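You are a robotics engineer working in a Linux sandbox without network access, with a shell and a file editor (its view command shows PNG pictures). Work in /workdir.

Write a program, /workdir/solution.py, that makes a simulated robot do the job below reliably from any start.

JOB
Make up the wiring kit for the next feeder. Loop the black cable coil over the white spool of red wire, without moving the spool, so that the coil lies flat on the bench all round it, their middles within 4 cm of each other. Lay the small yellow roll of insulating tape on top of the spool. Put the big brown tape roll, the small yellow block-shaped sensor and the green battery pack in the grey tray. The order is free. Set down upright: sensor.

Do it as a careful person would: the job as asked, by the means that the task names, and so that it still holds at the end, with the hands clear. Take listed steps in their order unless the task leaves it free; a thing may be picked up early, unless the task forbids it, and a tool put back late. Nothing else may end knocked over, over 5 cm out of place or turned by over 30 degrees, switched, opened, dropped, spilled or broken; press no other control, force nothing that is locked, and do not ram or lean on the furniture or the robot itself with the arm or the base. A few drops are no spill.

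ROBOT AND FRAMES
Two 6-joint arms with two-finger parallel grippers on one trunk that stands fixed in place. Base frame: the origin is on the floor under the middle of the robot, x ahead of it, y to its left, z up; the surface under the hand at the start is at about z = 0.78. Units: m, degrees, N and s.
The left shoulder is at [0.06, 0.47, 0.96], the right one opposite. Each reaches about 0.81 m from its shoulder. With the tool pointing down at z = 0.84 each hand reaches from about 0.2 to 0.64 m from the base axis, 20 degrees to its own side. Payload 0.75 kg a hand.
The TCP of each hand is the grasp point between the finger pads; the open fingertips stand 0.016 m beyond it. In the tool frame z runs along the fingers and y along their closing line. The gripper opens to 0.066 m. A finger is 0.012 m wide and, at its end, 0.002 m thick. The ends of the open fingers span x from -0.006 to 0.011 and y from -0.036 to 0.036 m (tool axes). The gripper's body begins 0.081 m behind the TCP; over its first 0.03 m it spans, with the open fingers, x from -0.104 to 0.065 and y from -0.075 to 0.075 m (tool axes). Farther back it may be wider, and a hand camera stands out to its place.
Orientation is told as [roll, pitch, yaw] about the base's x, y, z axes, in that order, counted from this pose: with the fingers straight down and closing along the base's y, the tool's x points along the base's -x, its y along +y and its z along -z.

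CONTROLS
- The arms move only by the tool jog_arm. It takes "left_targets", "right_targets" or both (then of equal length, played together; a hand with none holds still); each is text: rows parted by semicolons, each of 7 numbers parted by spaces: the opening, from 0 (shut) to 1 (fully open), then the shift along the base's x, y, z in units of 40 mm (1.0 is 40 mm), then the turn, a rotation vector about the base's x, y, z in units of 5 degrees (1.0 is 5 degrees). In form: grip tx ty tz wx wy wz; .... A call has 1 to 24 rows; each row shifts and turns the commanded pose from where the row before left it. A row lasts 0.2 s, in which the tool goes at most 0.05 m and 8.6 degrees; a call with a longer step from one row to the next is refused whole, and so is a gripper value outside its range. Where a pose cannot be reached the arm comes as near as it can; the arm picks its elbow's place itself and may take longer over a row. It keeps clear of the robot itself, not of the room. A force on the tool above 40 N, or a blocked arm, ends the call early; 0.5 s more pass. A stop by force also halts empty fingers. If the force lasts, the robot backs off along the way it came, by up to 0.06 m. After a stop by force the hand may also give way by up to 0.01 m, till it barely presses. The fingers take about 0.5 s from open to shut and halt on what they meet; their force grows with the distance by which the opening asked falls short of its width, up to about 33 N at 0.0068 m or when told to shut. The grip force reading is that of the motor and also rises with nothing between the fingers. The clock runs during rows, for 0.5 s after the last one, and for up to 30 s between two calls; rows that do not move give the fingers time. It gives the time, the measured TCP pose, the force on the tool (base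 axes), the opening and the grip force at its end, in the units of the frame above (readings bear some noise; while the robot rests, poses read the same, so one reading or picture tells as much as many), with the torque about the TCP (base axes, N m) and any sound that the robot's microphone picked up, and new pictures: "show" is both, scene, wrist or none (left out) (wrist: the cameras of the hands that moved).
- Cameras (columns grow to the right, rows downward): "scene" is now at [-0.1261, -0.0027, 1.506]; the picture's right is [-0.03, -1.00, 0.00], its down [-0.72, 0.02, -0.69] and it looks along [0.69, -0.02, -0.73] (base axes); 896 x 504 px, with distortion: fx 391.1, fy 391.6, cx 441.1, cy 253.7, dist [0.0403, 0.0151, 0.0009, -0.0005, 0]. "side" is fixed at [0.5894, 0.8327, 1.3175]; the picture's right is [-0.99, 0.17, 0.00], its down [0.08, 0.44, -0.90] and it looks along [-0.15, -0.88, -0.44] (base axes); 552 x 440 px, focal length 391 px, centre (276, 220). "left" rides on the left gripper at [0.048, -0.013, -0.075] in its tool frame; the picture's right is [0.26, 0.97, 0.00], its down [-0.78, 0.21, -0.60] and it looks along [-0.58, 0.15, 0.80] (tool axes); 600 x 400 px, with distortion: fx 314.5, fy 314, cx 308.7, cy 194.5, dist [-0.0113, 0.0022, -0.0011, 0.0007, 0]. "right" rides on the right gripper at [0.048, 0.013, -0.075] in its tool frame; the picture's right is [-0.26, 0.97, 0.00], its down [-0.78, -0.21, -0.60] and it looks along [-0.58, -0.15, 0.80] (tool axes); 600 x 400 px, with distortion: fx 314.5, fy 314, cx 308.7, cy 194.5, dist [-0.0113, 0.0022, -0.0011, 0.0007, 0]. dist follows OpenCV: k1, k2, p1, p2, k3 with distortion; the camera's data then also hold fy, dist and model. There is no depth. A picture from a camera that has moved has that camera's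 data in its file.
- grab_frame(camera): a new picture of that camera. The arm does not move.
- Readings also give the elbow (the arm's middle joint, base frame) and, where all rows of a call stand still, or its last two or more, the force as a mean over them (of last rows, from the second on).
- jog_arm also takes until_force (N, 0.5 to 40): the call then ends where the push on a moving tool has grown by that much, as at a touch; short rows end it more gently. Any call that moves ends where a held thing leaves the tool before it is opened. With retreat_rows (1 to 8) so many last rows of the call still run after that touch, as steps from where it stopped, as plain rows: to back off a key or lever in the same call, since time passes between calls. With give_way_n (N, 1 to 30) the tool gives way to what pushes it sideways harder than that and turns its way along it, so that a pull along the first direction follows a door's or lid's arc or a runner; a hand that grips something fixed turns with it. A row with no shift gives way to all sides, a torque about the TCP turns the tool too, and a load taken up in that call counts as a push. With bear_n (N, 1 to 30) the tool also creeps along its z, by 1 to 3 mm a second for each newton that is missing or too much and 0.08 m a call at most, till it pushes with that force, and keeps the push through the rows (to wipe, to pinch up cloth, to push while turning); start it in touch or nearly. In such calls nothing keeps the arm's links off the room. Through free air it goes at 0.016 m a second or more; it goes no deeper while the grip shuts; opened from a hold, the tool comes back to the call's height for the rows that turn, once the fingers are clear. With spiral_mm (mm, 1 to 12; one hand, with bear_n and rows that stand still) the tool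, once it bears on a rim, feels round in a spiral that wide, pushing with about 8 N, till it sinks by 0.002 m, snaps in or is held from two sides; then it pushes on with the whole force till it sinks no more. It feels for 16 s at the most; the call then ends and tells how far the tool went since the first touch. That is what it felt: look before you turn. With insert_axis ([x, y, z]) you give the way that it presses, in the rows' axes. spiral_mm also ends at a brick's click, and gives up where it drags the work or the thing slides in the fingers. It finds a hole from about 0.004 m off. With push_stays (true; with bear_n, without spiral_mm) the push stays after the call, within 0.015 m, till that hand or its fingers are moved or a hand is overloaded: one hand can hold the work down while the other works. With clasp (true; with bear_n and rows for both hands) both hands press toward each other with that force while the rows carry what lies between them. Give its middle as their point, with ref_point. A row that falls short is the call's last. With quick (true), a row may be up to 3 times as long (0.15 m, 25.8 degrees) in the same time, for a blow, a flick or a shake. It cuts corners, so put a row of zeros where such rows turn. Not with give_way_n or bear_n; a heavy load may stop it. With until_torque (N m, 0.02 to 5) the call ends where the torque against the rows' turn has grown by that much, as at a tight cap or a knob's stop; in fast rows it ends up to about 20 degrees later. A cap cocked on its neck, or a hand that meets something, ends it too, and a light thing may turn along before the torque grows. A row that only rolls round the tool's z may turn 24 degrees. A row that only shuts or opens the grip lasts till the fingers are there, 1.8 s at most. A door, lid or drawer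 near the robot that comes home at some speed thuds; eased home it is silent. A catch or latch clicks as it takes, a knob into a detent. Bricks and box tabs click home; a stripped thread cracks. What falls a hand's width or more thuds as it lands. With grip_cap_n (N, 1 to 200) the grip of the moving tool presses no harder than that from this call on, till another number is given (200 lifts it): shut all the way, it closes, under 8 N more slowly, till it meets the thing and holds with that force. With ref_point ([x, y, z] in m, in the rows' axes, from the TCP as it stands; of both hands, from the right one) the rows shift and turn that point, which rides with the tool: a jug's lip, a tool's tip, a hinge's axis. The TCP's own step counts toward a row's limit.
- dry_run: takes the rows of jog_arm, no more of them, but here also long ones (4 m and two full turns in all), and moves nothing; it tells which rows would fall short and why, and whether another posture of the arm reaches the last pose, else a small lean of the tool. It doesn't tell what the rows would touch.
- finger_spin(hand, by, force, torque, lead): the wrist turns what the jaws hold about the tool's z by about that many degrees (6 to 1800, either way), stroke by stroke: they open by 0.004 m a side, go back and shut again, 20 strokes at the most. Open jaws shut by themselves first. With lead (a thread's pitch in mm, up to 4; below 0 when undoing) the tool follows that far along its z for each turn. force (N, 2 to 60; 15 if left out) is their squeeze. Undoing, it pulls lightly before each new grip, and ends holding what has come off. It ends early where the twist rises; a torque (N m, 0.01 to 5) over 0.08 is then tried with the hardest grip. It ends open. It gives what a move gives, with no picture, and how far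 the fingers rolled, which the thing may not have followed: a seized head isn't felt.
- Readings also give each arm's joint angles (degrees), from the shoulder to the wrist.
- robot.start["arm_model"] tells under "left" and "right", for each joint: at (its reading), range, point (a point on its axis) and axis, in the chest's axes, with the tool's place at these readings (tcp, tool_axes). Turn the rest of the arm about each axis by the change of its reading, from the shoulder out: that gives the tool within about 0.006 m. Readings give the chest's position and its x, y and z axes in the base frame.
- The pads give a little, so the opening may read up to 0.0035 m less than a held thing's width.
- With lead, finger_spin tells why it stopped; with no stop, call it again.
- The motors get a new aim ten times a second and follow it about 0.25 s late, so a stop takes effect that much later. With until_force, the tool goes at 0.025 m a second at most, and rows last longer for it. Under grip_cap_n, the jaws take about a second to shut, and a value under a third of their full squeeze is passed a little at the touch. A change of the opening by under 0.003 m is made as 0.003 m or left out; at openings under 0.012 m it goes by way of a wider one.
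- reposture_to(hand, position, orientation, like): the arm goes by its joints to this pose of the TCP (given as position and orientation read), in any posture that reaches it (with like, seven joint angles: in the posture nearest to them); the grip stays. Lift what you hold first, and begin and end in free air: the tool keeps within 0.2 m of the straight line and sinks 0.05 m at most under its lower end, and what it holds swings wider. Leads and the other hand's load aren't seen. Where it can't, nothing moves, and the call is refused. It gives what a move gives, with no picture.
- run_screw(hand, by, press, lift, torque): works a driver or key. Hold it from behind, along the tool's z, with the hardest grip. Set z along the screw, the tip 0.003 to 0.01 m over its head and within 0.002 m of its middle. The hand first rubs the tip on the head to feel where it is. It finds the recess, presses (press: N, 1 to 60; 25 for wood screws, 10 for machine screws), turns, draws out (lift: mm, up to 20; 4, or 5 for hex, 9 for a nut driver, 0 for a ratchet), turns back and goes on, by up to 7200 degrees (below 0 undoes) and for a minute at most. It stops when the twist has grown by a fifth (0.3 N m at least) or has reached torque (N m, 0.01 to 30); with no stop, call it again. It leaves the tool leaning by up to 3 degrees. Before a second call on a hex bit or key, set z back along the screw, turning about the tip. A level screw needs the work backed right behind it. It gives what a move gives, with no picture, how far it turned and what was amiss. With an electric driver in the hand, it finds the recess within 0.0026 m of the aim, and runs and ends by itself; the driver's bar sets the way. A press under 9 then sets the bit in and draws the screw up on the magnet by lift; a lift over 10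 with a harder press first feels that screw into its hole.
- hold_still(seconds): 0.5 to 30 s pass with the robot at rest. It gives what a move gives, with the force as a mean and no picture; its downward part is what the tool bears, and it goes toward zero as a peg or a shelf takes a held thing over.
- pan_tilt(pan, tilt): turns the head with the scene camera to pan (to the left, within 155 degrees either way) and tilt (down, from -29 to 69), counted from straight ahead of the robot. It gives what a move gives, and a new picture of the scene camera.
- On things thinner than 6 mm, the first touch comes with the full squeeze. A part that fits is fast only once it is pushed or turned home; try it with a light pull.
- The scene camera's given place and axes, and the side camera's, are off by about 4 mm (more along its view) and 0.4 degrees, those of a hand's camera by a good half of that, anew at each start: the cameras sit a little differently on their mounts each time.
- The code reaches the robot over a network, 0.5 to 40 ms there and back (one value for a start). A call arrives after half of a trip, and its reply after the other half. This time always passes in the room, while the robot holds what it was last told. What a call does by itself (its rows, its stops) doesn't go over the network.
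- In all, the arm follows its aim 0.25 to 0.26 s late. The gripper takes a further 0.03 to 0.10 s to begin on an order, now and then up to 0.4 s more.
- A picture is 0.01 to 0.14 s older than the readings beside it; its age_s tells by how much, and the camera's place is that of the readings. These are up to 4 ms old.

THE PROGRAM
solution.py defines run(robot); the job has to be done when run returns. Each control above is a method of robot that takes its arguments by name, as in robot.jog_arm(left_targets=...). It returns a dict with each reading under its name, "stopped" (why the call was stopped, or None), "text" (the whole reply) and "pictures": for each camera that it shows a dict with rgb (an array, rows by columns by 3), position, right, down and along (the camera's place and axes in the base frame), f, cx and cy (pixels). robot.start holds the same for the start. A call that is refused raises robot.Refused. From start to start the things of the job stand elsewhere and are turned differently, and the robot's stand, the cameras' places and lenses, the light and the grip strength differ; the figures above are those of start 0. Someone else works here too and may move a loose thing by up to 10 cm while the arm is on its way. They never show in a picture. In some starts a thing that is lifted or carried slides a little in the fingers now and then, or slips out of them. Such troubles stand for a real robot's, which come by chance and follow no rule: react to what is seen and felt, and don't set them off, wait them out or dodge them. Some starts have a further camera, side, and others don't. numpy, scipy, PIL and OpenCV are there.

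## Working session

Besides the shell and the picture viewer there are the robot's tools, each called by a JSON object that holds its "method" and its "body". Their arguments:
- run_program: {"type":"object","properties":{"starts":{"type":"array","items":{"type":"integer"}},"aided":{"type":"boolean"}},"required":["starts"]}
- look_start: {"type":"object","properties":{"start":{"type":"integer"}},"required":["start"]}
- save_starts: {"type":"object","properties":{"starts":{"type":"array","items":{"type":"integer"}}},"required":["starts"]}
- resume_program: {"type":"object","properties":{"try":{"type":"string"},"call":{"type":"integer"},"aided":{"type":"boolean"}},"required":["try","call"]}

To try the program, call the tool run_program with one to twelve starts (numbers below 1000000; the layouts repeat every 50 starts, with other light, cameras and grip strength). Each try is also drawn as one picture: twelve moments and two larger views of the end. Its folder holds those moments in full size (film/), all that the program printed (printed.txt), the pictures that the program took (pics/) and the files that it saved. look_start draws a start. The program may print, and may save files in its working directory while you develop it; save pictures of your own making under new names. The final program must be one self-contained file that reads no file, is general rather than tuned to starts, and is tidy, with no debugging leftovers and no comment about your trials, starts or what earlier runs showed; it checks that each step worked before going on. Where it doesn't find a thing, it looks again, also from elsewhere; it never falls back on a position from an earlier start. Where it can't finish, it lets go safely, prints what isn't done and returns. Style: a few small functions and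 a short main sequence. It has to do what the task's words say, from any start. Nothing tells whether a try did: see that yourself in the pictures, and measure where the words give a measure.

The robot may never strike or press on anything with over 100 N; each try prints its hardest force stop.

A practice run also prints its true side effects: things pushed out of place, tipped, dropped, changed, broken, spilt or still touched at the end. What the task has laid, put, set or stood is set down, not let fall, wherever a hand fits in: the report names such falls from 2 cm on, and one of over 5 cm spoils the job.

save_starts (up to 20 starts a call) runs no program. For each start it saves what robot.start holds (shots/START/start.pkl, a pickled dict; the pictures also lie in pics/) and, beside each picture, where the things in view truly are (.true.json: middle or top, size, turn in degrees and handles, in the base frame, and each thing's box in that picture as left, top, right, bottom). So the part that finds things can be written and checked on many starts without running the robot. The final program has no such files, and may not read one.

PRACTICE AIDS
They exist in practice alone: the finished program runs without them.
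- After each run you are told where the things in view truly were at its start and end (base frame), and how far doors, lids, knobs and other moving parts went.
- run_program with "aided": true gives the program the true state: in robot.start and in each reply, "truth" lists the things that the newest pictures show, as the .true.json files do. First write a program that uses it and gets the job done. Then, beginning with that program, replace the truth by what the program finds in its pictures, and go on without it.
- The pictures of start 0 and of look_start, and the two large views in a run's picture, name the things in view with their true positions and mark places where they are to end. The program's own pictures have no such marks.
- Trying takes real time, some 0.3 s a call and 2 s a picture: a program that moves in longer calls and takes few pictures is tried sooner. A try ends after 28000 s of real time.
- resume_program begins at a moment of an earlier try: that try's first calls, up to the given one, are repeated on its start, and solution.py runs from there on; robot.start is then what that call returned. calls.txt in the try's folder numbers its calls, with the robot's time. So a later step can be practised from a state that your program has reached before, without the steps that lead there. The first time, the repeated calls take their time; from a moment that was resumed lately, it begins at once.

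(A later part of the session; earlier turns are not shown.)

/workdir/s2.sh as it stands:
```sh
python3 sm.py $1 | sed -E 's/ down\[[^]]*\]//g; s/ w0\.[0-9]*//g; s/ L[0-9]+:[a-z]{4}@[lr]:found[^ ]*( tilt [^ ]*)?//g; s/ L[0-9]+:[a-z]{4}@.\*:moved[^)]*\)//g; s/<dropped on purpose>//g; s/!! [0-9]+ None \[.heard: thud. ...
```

```bash
cd /workdir; ./s2.sh 034 1500
```

```text
== 034_start102 .. <DROP coil c 119>  L20:coil@s:found0.64/1.0e(-6,0,8 tilt 30/27) | coil r2.0 t-8 sag16 | roll l3.1 t35 | sensor l1.5 t15 | battery l2.9 t30 <DROP battery c 257>  L51:batt@s:found0.43/1.0e(-17,-3,2,-20d tilt 0/93) | battery l3.6 t30 
OK <cpu 391
== 034_start107 .. <DROP roll c 116>  <the roll (moved)> !! 147 (left): the held thing left the tool [] L33:roll@s:found0.58/1.0e(1,1,1) | roll l2.8 t28 | NUDGE l1.7 t28 | sensor l1.5 t15 <DROP sensor c 224>  L51:sens@s:found0.73/1.0e(3,0,1,1d tilt 0
/180) | sensor l1.2 t15 L52:sens@l:moved0.63/1.0e(0,-1,0,-2d tilt 180/180) <the sensor (moved)> | sensor l8.8 t15 | sensor l5.5 t-38 | sensor l3.2 t44 | sensor l1.2 t15 | battery l0.9 t15 OK <cpu 345
== 034_start108 .. <DROP coil c 58>  L15:coil@s:found0.72/1.0e(4,-5,-5 tilt 26/27) | coil r1.9 t-8 sag11 | roll l1.8 t28 | sensor l0.4 t-7 <DROP sensor c 155>  L37:sens@s:found0.52/0.7e(30,7,-29,2d) | sensor l2.0 t15 L39:sens@l:moved0.48/1.0e(46,-1,-
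37,0d tilt 90/0) <the sensor (moved)> | sensor l8.0 t30 L40:sens@l:moved0.44/0.7e(18,-1,-27,-89d tilt 90/0) <the sensor (moved)> | sensor l6.4 t7 L41:sens@l:moved0.31/1.0e(17,-3,-30,8d) <the sensor (moved)> | sensor l1.1 t15 L43:sens@l:moved0.41/0.8e
(47,11,-37,-1d tilt 90/0) <the sensor (moved)> | sensor l6.4 t22 L44:sens@l:gone0.32/0.9e(47,11,-37,-1d tilt 90/0) <the sensor (gone)> L45:sens@s:found0.53/0.7e(30,6,-29,1d) | sensor l1.4 t15 L47:sens@l:moved0.34/1.0e(23,-4,-25,8d) <the sensor (moved
)> | sensor l1.1 t15 L48:sens@l:moved0.31/0.9e(23,4,-29,-10d) <the sensor (moved)> | sensor l1.2 t15 L49:sens@l:moved0.34/1.0e(22,-5,-26,7d) <the sensor (moved)> | battery l3.0 t15 L54:sens@l:gone0.35/0.6e(22,-4,-25,8d) <DROP battery c 240>  L55:batt
@s:found0.52/1.0e(-8,-6,14,3d tilt 100/93) L55:sens@s:moved0.72/1.0e(0,-6,0,0d tilt 90/90) | battery l6.3 t45 L58:batt@l:moved0.51/0.3e(8,107,10,-20d tilt 93/93) <the battery (moved)> | battery l2.9 t7 L59:batt@s:moved0.46/0.9e(0,-7,9,-3d tilt 94/93)
 <the battery (moved)> | None none L60:sens@s:found0.72/1.0e(0,-6,0,1d tilt 90/90) | None none <Not done: the sensor is not upright in the tray> <cpu 400
== 034_start109 .. <DROP sensor c 184>  L40:sens@s:found0.62/0.7e(-1,-1,1,-1d) | battery l3.4 t-30 <DROP battery c 216>  L46:batt@s:found0.48/1.0e(-8,0,-11,6d tilt 0/94) | battery l1.7 t30 L48:sens@l:gone0.03/0.6e(-3,-1,2,-1d) L49:batt@l:moved0.39/1.
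1e(0,-1,0,-11d tilt 90/94) <the battery (moved)> | battery l1.0 t30 OK <cpu 246
== 034_start110 | tape r1.5 t-0 L2:tape@r:moved0.81/0.8e(-3,-6,0) <the tape (moved)> | tape r1.5 t-0 | coil r1.9 t-0 sag8 <DROP coil c 62>  L16:coil@s:found0.19/0.9 L16:tape@s:gone0.07/1.0e(-16,-7,0) L16:tape@s:found0.24/0.6 | roll l2.7 t35 L17:coil@
s:gone0.08/1.0e(121,-78,9 tilt 32/27) L18:coil@s:gone0.08/1.0e(121,-78,9 tilt 32/27) L19:coil@s:gone0.08/1.0e(121,-77,9 tilt 32/27) L20:coil@s:gone0.09/1.0e(121,-77,9 tilt 32/27) L21:coil@s:gone0.08/1.0e(121,-77,9 tilt 32/27) <DROP roll c 115>  L22:c
oil@s:gone0.08/1.0e(121,-77,9 tilt 32/27) L22:coil@s:found0.65/1.0e(-1,-2,-7 tilt 26/27) L22:roll@s:found0.60/1.0e(-2,1,-6 tilt 24/18) | sensor l2.6 t30 | None none L31:coil@s:found0.70/1.0e(-1,-2,-7 tilt 27/27) L31:roll@s:found0.59/1.0e(-2,2,-6 tilt
 24/18) L31:tape@s:found0.83/0.2e(63,-15,-64) L31:batt@s:found0.49/1.0e(-4,0,0,-1d) L31:sens@s:found0.51/1.0e(-2,-1,0,3d) | None none <Not done: the insulating tape is not on the spool; the coil is not round the spool; the tape roll is not in the tra
y; the sensor is not upright in the> <cpu 439
== 034_start88 | tray l3.3 t20 | tape r1.5 t-0 | coil r2.5 t-8 L15:coil@s:moved0.72/1.0e(8,-1,-1) <the coil (moved)> | coil r2.7 t-0 sag22 <DROP coil c 81>  L21:coil@s:found0.75/1.0e(-1,-1,8 tilt 26/27) | coil r1.9 t-8 sag15 | roll l3.6 t35 | NUDGE l
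2.1 t35 | sensor l2.8 t-23 <DROP sensor c 226>  L46:sens@s:found0.59/1.0e(9,0,1,7d tilt 90/90) | battery l3.2 t23 <DROP battery c 256>  L52:batt@s:found0.52/1.0e(-11,-3,2,-1d tilt 0/93) | battery l2.8 t23 {c273 miss 5.9 -4.9 23.7} !! 275 (left): F 40
 N | battery l2.8 t23 L56:batt@l:moved0.49/1.0e(-17,-6,0,-0d tilt 90/93) <the battery (moved)> | battery l3.8 t30 !! 294 (left): F 40 N | battery l3.8 t30 {c306 miss 7.4 -4.8 25.7} !! 308 (left): F 47 N | battery l3.8 t30 !! 321 (left): F 40 N | batt
ery l3.8 t30 !! 335 (left): F 40 N | battery l3.7 t30 {c346 miss 6.4 -4.4 24.9} !! 348 (left): F 40 N | battery l3.7 t30 {c359 miss 6. -4.4 25.} !! 361 (left): F 40 N | None none L74:batt@s:found0.53/1.0e(-12,-4,2,-2d tilt 0/93) L74:sens@s:found0.58/
1.0e(8,1,1,8d tilt 90/90) | None none <Not done: the sensor is not upright in the tray; the battery pack is not in the tray> <cpu 523
```

```bash
cd /workdir && ./mk.sh && wc -l solution.py && cat mk.sh s.sh && ls
```

```text
1855 solution.py
1855 solution.py
#!/bin/bash
cd /workdir
if [ "$1" = final ]; then cat src/[a-y]_*.py > solution.py; else cat src/[a-z]_*.py > solution.py; fi
python3 -m py_compile solution.py; mkdir -p hist; tar czf hist/$(date +%d%H%M%S).tgz src/*.py; wc -l solution.py
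python3 sm.py $1 | sed -E 's/ down\[[^]]*\]//g; s/ w0\.[0-9]*//g; s/\| None none \| None none <The kit is made up.>/OK/; s/ calls.*//; s/ L[0-9]+:coil@s\*:moved[^)]*\)//g' | cut -c1-${2:-1500} | fold -w 250
__pycache__
c1.py
c2.py
c3.py
c4.py
cl.sh
coilset.pkl
crops.py
dev.py
e1.py
e2.py
ed.py
first.pkl
hist
mk.sh
mont.py
o.txt
o1.py
o2.py
o3.py
o4.py
o5.py
o6.py
o7.py
o8.py
o9.py
p1.py
p2.py
p3.py
p4.py
pics
plot.py
q1.py
rp.py
rp_lean.txt
runs
s.sh
s2.sh
sensorset.pkl
shots
sl.py
sm.py
solution.py
src
src_before_lean
start0
summ.py
t1.py
t10.py
t11.py
t12.py
t13.py
t14.py
t15.py
t16.py
t17.py
t18.py
t19.py
t2.py
t20.py
t21.py
t22.py
t23.py
t24.py
t25.py
t26.py
t27.py
t28.py
t29.py
t3.py
t4.py
t5.py
t6.py
t7.py
t8.py
t9.py
truth.py
v
vw.py
w1.py
w2.py
w3.py
w4.py
w5.pkl
w5.py
w6.py
w7.py
w8.py
x1.py
x2.py
x3.py
x3.txt
x4.py
x5.py
x6.py
```

```bash
cd /workdir && cat src/a_geometry.py src/b_shapes.py src/c_vision.py
```

```text
"""Makes up the wiring kit: roll, sensor and battery into the tray, tape onto the spool, coil round it.

Things are found by fitting their known shapes to the pictures: first in the head camera, then in
the hand's camera, which guides the fingers. A pose is a 4 x 4 matrix in the base frame; a thing's
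pose has its origin in the middle of its foot. Lengths are in metres, angles in degrees.
"""
import collections
import contextlib
import itertools

import cv2
import numpy as np
from scipy.spatial.transform import Rotation

BENCH = 0.78
UP = np.array([0.0, 0.0, 1.0])
YAWS = np.arange(0, 360, 15)


class Setback(Exception):
    """A step did not work out; it can be tried again from a fresh look."""


# ---------------------------------------------------------------- poses

def rigid(position=(0, 0, 0), rotation=np.eye(3)):
    """Pose(s) from position(s) and rotation matrix(es)."""
    position, rotation = np.asarray(position, float), np.asarray(rotation, float)
    pose = np.zeros(np.broadcast_shapes(position.shape[:-1], rotation.shape[:-2]) + (4, 4))
    pose[..., :3, :3], pose[..., :3, 3], pose[..., 3, 3] = rotation, position, 1
    return pose


def turn(axes, *angles):
    """Rotation matrix(es) for turns about the given moving axes, such as 'ZY'."""
    angles = np.stack(np.broadcast_arrays(*angles), -1).astype(float)
    flat = Rotation.from_euler(axes, angles.reshape(-1, len(axes)), degrees=True).as_matrix()
    return flat.reshape(angles.shape[:-1] + (3, 3))


def standing(x, y, z, yaw=0.0):
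    return rigid(np.stack(np.broadcast_arrays(x, y, z), -1), turn("Z", yaw))


def inverse(pose):
    return np.linalg.inv(pose)


def apply(pose, points):
    return points @ np.swapaxes(pose[..., :3, :3], -1, -2) + pose[..., None, :3, 3]


def shifted(pose, offset):
    return rigid(pose[..., :3, 3] + offset, pose[..., :3, :3])


def step_between(start, end):
    """Shift and rotation vector (radians) that lead from one pose to another."""
    return np.r_[end[:3, 3] - start[:3, 3], Rotation.from_matrix(end[:3, :3] @ start[:3, :3].T).as_rotvec()]


def stepped(pose, step):
    return rigid(pose[:3, 3] + step[:3], Rotation.from_rotvec(step[3:]).as_matrix() @ pose[:3, :3])


def bearing(vector):
    return np.degrees(np.arctan2(vector[..., 1], vector[..., 0]))


def yaw_of(pose):
    return bearing(pose[..., :3, 0])


def tilt_of(pose):
    return np.degrees(np.arccos(np.clip(pose[..., 2, 2], -1, 1)))


def apart(first, second):
    """Distance between two poses as seen from above."""
    return np.linalg.norm(first[..., :2, 3] - second[..., :2, 3], axis=-1)


def wrapped(angle, period=360):
    return (angle + period / 2) % period - period / 2


def grid(*axes):
    return [values.ravel() for values in np.meshgrid(*axes)]


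def unit(vectors):
    return vectors / (np.linalg.norm(vectors, axis=-1, keepdims=True) + 1e-12)


# ---------------------------------------------------------------- shapes

YELLOW, BROWN, TEAL, RED, WHITE, GREY, BLACK, DARK, ANY = range(9)
NOTHING = -1


class Shape:
    """A solid built of parts; a part is a list of (outline, colour of the band up to the next one)."""

    def __init__(self, *parts):
        quads, colours, edges = [], [], []
        for part in parts:
            loops = [loop for loop, _ in part]
            first, count, bands = len(quads), len(loops[0]), len(loops) - 1
            for band, side in itertools.product(range(bands), range(count)):
                low, high, after = loops[band], loops[band + 1], (side + 1) % count
                quads.append([low[side], low[after], high[after], high[side]])
                colours.append(part[band][1])
                face = first + band * count + side
                edges.append((low[side], low[after], face, first + (band - 1) % bands * count + side))
                edges.append((high[side], low[side], face, first + band * count + (side - 1) % count))
        quads = np.array(quads)
        self.corners = np.unique(quads.reshape(-1, 3).round(5), axis=0)
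        self.colours = np.array(colours)
        self.normals = unit(np.cross(quads[:, 2] - quads[:, 0], quads[:, 3] - quads[:, 1]).round(12))
        self.levels = np.sum(self.normals * quads[:, 0], -1)
        self.fences = unit(np.cross(self.normals[:, None], np.roll(quads, -1, 1) - quads))
        self.fence_levels = np.sum(self.fences * quads, -1)
        self.sample_edges(edges, np.ptp(self.corners, axis=0).max() / 16)

    def sample_edges(self, edges, spacing):
        points, tangents, lengths, faces = [], [], [], []
        for start, end, *pair in edges:
            length = np.linalg.norm(end - start)
            flush = self.normals[pair[0]] @ self.normals[pair[1]] > 0.9999 and np.ptp(self.colours[pair]) == 0
            if length > 1e-5 and not flush and self.normals[pair].any(1).all():
                count = int(np.ceil(length / spacing))
                points += [start + (end - start) * (k + 0.5) / count for k in range(count)]
                tangents += [(end - start) / length] * count
                lengths += [length / count] * count
                faces += [pair] * count
        self.points, self.tangents, self.lengths, self.faces = map(np.array, (points, tangents, lengths, faces))

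    def hits(self, eye, points):
        """For the rays from eye through points: where they enter each face (1 at the point), else inf."""
        facing = self.normals @ eye > self.levels + 1e-9
        rays, fences = points - eye, self.fences[facing]
        with np.errstate(divide="ignore", invalid="ignore"):
            way = (self.levels[facing] - self.normals[facing] @ eye) / (rays @ self.normals[facing].T)
            gain = (rays @ fences.reshape(-1, 3).T).reshape(len(rays), -1, 4)
            inside = np.all(fences @ eye - self.fence_levels[facing] + way[..., None] * gain > -1e-7, -1)
        return np.where(inside & (way > 0), way, np.inf), self.colours[facing]


def circle(radius, z, count=32):
    angles = np.arange(count) * 2 * np.pi / count
    return np.c_[radius * np.cos(angles), radius * np.sin(angles), np.full(count, z)]


def oblong(x, y, z):
    return np.array([[x, -y, z], [x, y, z], [-x, y, z], [-x, -y, z]], float)


def octagon(x, y, z, cut):
    return np.c_[[x, x, x - cut, cut - x, -x, -x, cut - x, x - cut], [cut - y, y - cut, y, y, y - cut, cut - y, -y, -y], [z] * 8]


def turned(*profile):
    """A round part from (radius, z, colour) points that go out, up and in again."""
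    return [(circle(radius, z), colour) for radius, z, colour in profile + profile[:1]]


def block(x, y, bottom, top, bevel, colour):
    """A bevelled box with half-sides x and y."""
    sizes = [(0, 0, bottom, 0), (x - bevel, y - bevel, bottom, 0), (x, y, bottom + bevel, bevel),
             (x, y, top - bevel, bevel), (x - bevel, y - bevel, top, 0), (0, 0, top, 0)]
    return [(octagon(*size), colour) for size in sizes]


def stacked(colour, *sizes):
    """A part with sharp corners, from (half-side x, half-side y, z) going out, up and in again."""
    return [(oblong(*size), colour) for size in sizes]


COIL_MIDDLE, COIL_TUBE, SPOOL_HEIGHT = 0.091, 0.0235, 0.064
TRAY_INSIDE, TRAY_FLOOR = (0.097, 0.067), 0.004
SHAPES = {
    "sensor": Shape(block(0.0198, 0.01, 0, 0.0328, 0.002, YELLOW),
                    stacked(ANY, (0, 0, 0.0328), (0.01, 0.006, 0.0328), (0.01, 0.006, 0.034), (0, 0, 0.034))),
    "battery": Shape(block(0.035, 0.0225, 0, 0.021, 0.005, DARK), block(0.0338, 0.0215, 0.019, 0.048, 0.005, TEAL)),
    "roll": Shape(turned((0.0375, 0, BROWN), (0.0485, 0, BROWN), (0.0503, 0.002, BROWN), (0.0503, 0.046, BROWN),
                         (0.0485, 0.048, BROWN), (0.0375, 0.048, BROWN))),
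    "tape": Shape(turned((0.0168, 0, ANY), (0.02, 0, YELLOW), (0.0309, 0, YELLOW), (0.0309, 0.0188, YELLOW),
                         (0.02, 0.0188, ANY), (0.0168, 0.0188, ANY))),
    "spool": Shape(turned((0.009, 0, WHITE), (0.0498, 0, WHITE), (0.0498, 0.003, WHITE), (0.0445, 0.003, RED),
                          (0.0445, 0.061, WHITE), (0.0498, 0.061, WHITE), (0.0498, 0.064, WHITE), (0.009, 0.064, ANY))),
    "coil": Shape(turned(*[(COIL_MIDDLE + COIL_TUBE * np.sin(a), 0.025 - COIL_TUBE * np.cos(a), BLACK)
                           for a in np.arange(16) * np.pi / 8])),
    "stamp": Shape(stacked(BROWN, (0, 0, 0.005), (0.031, 0.015, 0.005), (0.031, 0.015, 0.022), (0, 0, 0.022)),
                   turned((0, 0.022, BROWN), (0.007, 0.022, BROWN), (0.007, 0.058, BROWN), (0.015, 0.066, BROWN),
                          (0.013, 0.075, BROWN), (0.006, 0.078, BROWN), (0, 0.078, BROWN))),
    "tray": Shape(stacked(GREY, (0, 0, 0), (0.1, 0.07, 0), (0.1, 0.07, 0.03), (0.097, 0.067, 0.03),
                          (0.097, 0.067, 0.004), (0, 0, 0.004))),
}
ROUND, BOXES = ("roll", "tape", "spool", "coil"), ("sensor", "battery")
# For keeping clear: a rectangle's half-sides, how far inside and outside of it the solid lies, its height, its rounding.
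BULKS = {"sensor": (0.02, 0.01, 1, 0, 0.035, 0), "battery": (0.035, 0.0225, 1, 0, 0.048, 0.004),
         "stamp": (0.031, 0.015, 1, 0, 0.078, 0), "tray": (0.1, 0.07, 0.005, 0, 0.03, 0),
         "roll": (0, 0, -0.0375, 0.0503, 0.048, 0), "tape": (0, 0, -0.0168, 0.031, 0.019, 0),
         "berth": (0, 0, 1, 0.0503, 0.048, 0), "spool": (0, 0, 1, 0.05, 0.064, 0),
         "coil": (0, 0, -0.066, 0.116, 0.05, 0.022)}


def outside_rectangle(points, half_sides):
    beyond = np.abs(points) - half_sides
    return np.linalg.norm(np.maximum(beyond, 0), axis=-1) + np.minimum(beyond.max(-1), 0)


def distance_to(name, pose, points):
    """Distance of points from a thing; negative inside it."""
    x, y, inside, outside, height, rounding = BULKS[name]
    local = (points - pose[:3, 3]) @ pose[:3, :3]
    section = np.stack([outside_rectangle(local[..., :2], (x, y)) - (outside - inside) / 2, local[..., 2] - height / 2], -1)
    return outside_rectangle(section, np.array([outside + inside, height]) / 2 - rounding) - rounding


# ---------------------------------------------------------------- seeing

LONG_OUTLINE = 1200  # pixels; so much of an edge counts as a whole view of a thing


def ramp(value, low, high):
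    """0 at low, 1 at high."""
    return np.clip((value - low) / (high - low), 0, 1)


def colour_maps(image):
    """How well each pixel goes with each of the colours, from 0 to 1; the sensor's dark red lens passes for yellow."""
    hue, saturation, value = cv2.split(cv2.cvtColor(image, cv2.COLOR_RGB2HSV))
    red, green, blue = cv2.split(image)
    greenness = (2 * green - red - blue) / (2 * green + red + blue + 0.3)
    vivid = ramp(saturation, 0.16, 0.34) * ramp(value, 0.06, 0.14)
    red_hue = ramp(np.abs(wrapped(hue - 5)), 28, 16)
    neutral = ramp(greenness, 0.065, 0.025) * ramp(saturation * value, 0.24, 0.14)
    return np.stack([
        np.maximum(vivid * ramp(hue, 31, 40) * ramp(hue, 80, 66), 0.7 * red_hue * ramp(saturation, 0.15, 0.3) * ramp(value, 0.36, 0.24)),
        vivid * ramp(hue, 12, 20) * ramp(hue, 52, 43),
        ramp(greenness, 0.02, 0.06) * ramp(hue, 125, 148) * ramp(hue, 205, 185),
        vivid * red_hue,
        ramp(saturation, 0.36, 0.2) * ramp(value, 0.2, 0.42) * ramp(greenness, 0.07, 0.03),
        neutral * ramp(value, 0.9, 0.7),
        neutral * ramp(value, 0.75, 0.35),
        np.maximum(ramp(value, 0.28, 0.16), 0.7 * neutral * ramp(value, 0.65, 0.4)),
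        np.ones_like(hue)]).astype(np.float32)


class View:
    """One picture with its lens distortion and colour cast taken out, and what of the robot is in the way in it."""

    def __init__(self, picture, name, cast):
        self.name = name
        self.focal = np.array([picture["f"], picture.get("fy", picture["f"])])
        self.centre = np.array([picture["cx"], picture["cy"]])
        lens = np.array([[self.focal[0], 0, self.centre[0]], [0, self.focal[1], self.centre[1]], [0, 0, 1]])
        rgb = np.asarray(picture["rgb"], np.float32) / np.float32(255 * cast)
        rgb = cv2.undistort(rgb, lens, np.asarray(picture.get("dist", np.zeros(5)), float))
        self.image = cv2.GaussianBlur(rgb, (0, 0), 0.7)
        self.colours = colour_maps(self.image)

    def set_camera(self, camera, robot_parts):
        self.camera, self.eye = camera, camera[:3, 3]
        clear = np.ones(self.image.shape[:2], np.uint8)
        for corners in robot_parts:
            cv2.fillConvexPoly(clear, cv2.convexHull(self.project(corners).astype(np.int32)), 0)
        self.clear = cv2.erode(clear, np.ones((7, 7)), borderValue=0)

    def project(self, points):
        local = (points - self.eye) @ self.camera[:3, :3]
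        return self.centre + self.focal * local[..., :2] / np.maximum(local[..., 2:], 0.005)

    def nearest(self, pixels):
        height, width = self.clear.shape
        return np.clip(pixels[..., 1] + 0.5, 0, height - 1).astype(int), np.clip(pixels[..., 0] + 0.5, 0, width - 1).astype(int)

    @property
    def spans(self):
        """How many pixels far to look for an edge in the rounds of a fit."""
        return (4, 3, 2, 2) if self.name == "scene" else (14, 10, 7, 5, 3, 2, 2)

    def pixels_per_metre(self, pose):
        return self.focal[0] / max((pose[:3, 3] - self.eye) @ self.camera[:3, 2], 0.05)


class Outline:
    """The edge points of a shape that a view should show, with the colours on their two sides."""

    def __init__(self, view, shape, pose, others=()):
        eye = apply(inverse(pose), view.eye[None])[0]
        facing = (shape.normals @ eye > shape.levels)[shape.faces]
        normals, colours = shape.normals[shape.faces], shape.colours[shape.faces]
        border = facing[:, 0] != facing[:, 1]
        crease = facing.all(1) & ((np.sum(normals[:, 0] * normals[:, 1], -1) < 0.8) | (colours[:, 0] != colours[:, 1]))
        chosen = np.flatnonzero(border | crease)
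        side = np.where(facing[chosen, 0] & ~(crease[chosen] & (colours[chosen, 0] == ANY)), 0, 1)
        inward = np.cross(normals[chosen, side], shape.tangents[chosen]) * (1 - 2 * side)[:, None]
        points = apply(pose, shape.points[chosen])
        pixels = view.project(points)
        along = view.project(points + shape.tangents[chosen] @ pose[:3, :3].T * 1e-4) - pixels
        across = unit(along)[:, ::-1] * [1, -1]
        across *= np.sign(np.sum(across * (pixels - view.project(points + inward @ pose[:3, :3].T * 1e-4)), -1))[:, None]
        weight = np.linalg.norm(along, axis=-1) * 1e4 * shape.lengths[chosen]
        beyond = points + (across @ view.camera[:3, :2].T) * 0.0004
        own, seen, behind = self.look_past(view, beyond, [(shape, pose), *others])
        outer = np.where(crease[chosen], colours[chosen, 1 - side], behind)
        inner = colours[chosen, side]
        weight *= np.where((inner == outer) | (inner == ANY), 0.35, 1) * ((inner != ANY) | (outer != ANY))
        self.whole = min(weight[own].sum() + 1e-9, LONG_OUTLINE)
        seen &= (weight > 0) & np.all(np.abs(pixels - view.centre) < view.centre + 100, -1)
        self.points, self.pixels, self.across = points[seen], pixels[seen], across[seen]
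        self.inner, self.outer, self.weight = inner[seen], outer[seen], weight[seen]

    def thin_out(self, count):
        """Keeps so many points of equal weight."""
        if len(self.points) > count:
            kept = np.searchsorted(np.cumsum(self.weight), (np.arange(count) + 0.5) / count * self.weight.sum())
            self.points, self.across, self.inner, self.outer = (
                values[kept] for values in (self.points, self.across, self.inner, self.outer))
            self.weight = np.full(count, self.weight.sum() / count)

    @staticmethod
    def look_past(view, points, things):
        """Which points the first thing leaves in sight, which all the things do, and the colour behind each point."""
        first, colour, in_sight = np.full(len(points), np.inf), np.full(len(points), NOTHING), []
        for shape, pose in things:
            local = inverse(pose)
            way, colours = shape.hits(apply(local, view.eye[None])[0], apply(local, points))
            if way.size:
                closer = way.min(1) < first
                first, colour = np.where(closer, way.min(1), first), np.where(closer, colours[way.argmin(1)], colour)
            in_sight.append((first - 1) * np.linalg.norm(points - view.eye, axis=-1) > -0.0025)
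        return in_sight[0], in_sight[-1], colour

    def agreement(self, view, pixels, reach):
        """For candidate places (points x n x 2) of the edges: do the colours on both sides fit, and is the view free?"""
        inside = view.nearest(pixels - self.across[:, None] * reach)
        outside = view.nearest(pixels + self.across[:, None] * reach)
        inner, outer = self.inner[:, None], self.outer[:, None]
        telling = np.where((inner == TEAL) | (inner == ANY), 0, 0.8)
        beyond = np.where(outer == NOTHING, 1 - telling * view.colours[(inner, *outside)], view.colours[(outer, *outside)])
        change = np.linalg.norm(view.image[inside] - view.image[outside], axis=-1) / \
            (0.15 + (view.image[inside] + view.image[outside]).mean(-1))
        free = view.clear[inside] * view.clear[outside]
        return view.colours[(inner, *inside)] * beyond, change, free


def nearest_edges(view, outline, span):
    """How far along its normal each outline point finds its edge in the picture, and how surely."""
    offsets = np.arange(-span - 1, span + 1.1, 0.5)
    pixels = outline.pixels[:, None] + outline.across[:, None] * offsets[:, None]
    sideways = outline.across[:, None, ::-1] * [1, -1]
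    profile = sum(cv2.remap(view.image, (pixels + k * sideways).astype(np.float32), None, cv2.INTER_LINEAR)
                  for k in (-1.5, 0, 1.5)) / 3
    slope = np.linalg.norm(np.gradient(profile, 0.5, axis=1), axis=-1) / (0.15 + 2 * profile.mean(-1))
    peak = np.zeros_like(slope, bool)
    peak[:, 1:-1] = (slope[:, 1:-1] >= slope[:, :-2]) & (slope[:, 1:-1] > slope[:, 2:])
    fits, _, free = outline.agreement(view, pixels, 2.0)
    strength = peak * fits * free * slope**2 / (slope**2 + 0.03**2)
    best = np.argmax(strength * np.exp(-0.5 * (offsets / span)**2), 1).clip(1, len(offsets) - 2)
    rows = np.arange(len(best))
    before, at, after = (slope[rows, best + k] for k in (-1, 0, 1))
    fine = np.clip(0.25 * (before - after) / np.minimum(before - 2 * at + after, -1e-9), -0.25, 0.25)
    return offsets[best] + fine, strength[rows, best], free[:, len(offsets) // 2]


def pixel_slopes(view, outline, origin):
    """How the edge points move along their normals with a shift and a turn about origin."""
    local = (outline.points - view.eye) @ view.camera[:3, :3]
    scaled = outline.across * view.focal / local[:, 2:]
    slope = np.c_[scaled, -np.sum(scaled * local[:, :2], -1) / local[:, 2]] @ view.camera[:3, :3].T
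    return np.c_[slope, np.cross(outline.points - origin, slope)]


class Sighting:
    """A fitted pose; match is the share of its visible edges that were found, shown the share in sight."""

    def __init__(self, pose, match=0.0, shown=0.0, information=np.zeros((6, 6))):
        self.pose, self.match, self.shown, self.information = pose, match, shown, information


def doubt(level, height, tilt, yaw):
    """Covariance of a pose that is known within these standard deviations."""
    return np.diag(np.r_[level, level, height, np.radians([tilt, tilt, yaw])]**2)


def fit(view, shape, pose, information, others, spans, prior=None):
    """Draws the shape's outline onto the edges in the picture, held toward the prior pose."""
    prior = pose if prior is None else prior
    for span in spans:
        outline = Outline(view, shape, pose, others)
        if len(outline.points) < 6:
            return Sighting(pose)
        offset, strength, free = nearest_edges(view, outline, span)
        slopes = pixel_slopes(view, outline, pose[:3, 3])
        weight = strength * outline.weight * min(0.12, 30 / ((outline.weight * free).sum() + 1e-9))
        step, pull = np.zeros(6), information @ step_between(pose, prior)
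        for scale in (0.7 * span, 0.5 * span, 0.4 * span):
            robust = weight / (1 + ((offset - slopes @ step) / scale)**2)**2
            learnt = slopes.T @ (slopes * robust[:, None])
            step = np.linalg.solve(learnt + information, slopes.T @ (offset * robust) + pull)
        pose = stepped(pose, step)
    found = strength / (1 + ((offset - slopes @ step) / 1.5)**4)
    visible = (outline.weight * free).sum()
    return Sighting(pose, (found * outline.weight).sum() / (visible + 1e-9), visible / outline.whole, learnt)


def paint_match(view, shape, pose, others):
    """How well the colours within a shape's outline go with its faces; a face of any colour must not be yellow."""
    corners = view.project(apply(pose, shape.corners))
    pixels = np.column_stack(grid(*np.linspace(corners.min(0), corners.max(0), 24).T))
    points, places = apply(view.camera, np.c_[(pixels - view.centre) / view.focal, np.ones(len(pixels))]), view.nearest(pixels)
    own, first = (Outline.look_past(view, points, [(shape, pose), *more])[2] for more in ((), others))
    weight = view.clear[places] * (own == first) * (own != NOTHING)
    return weight @ np.where(own == ANY, 1 - view.colours[YELLOW][places], view.colours[(own, *places)]) / (weight.sum() + 1e-9)


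def search(view, shape, pose, radius, yaws, others=(), count=3):
    """Scores and poses of the best places within radius of the given pose, turned by one of the yaws."""
    scale = view.pixels_per_metre(pose)
    pitch = max(1.5 / scale, radius / 14, 0.002)
    steps = np.arange(-int(radius / pitch), int(radius / pitch) + 1) * pitch
    shifts = np.array([(x, y, 0) for x in steps for y in steps])
    middle = apply(pose, shape.corners).mean(0)
    poses = [standing(*middle, yaw) @ shifted(pose, -middle) for yaw in yaws]
    scores = np.zeros((len(poses), len(shifts)), np.float32)
    for score, candidate in zip(scores, poses):
        outline = Outline(view, shape, candidate, others)
        outline.thin_out(48)
        pixels = view.project(outline.points[:, None] + shifts)
        fits, change, free = outline.agreement(view, pixels, max(1.5, 0.9 * pitch * scale))
        score += outline.weight @ (fits * free * change / (change + 0.12)) / (outline.weight @ free + 0.25 * outline.whole)
    best = scores.max(0)
    peaks = np.flatnonzero(best == cv2.dilate(best.reshape(len(steps), -1), np.ones((5, 5))).ravel())
    return [(best[k], shifted(poses[scores[:, k].argmax()], shifts[k])) for k in peaks[np.argsort(-best[peaks])[:count]]]
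```

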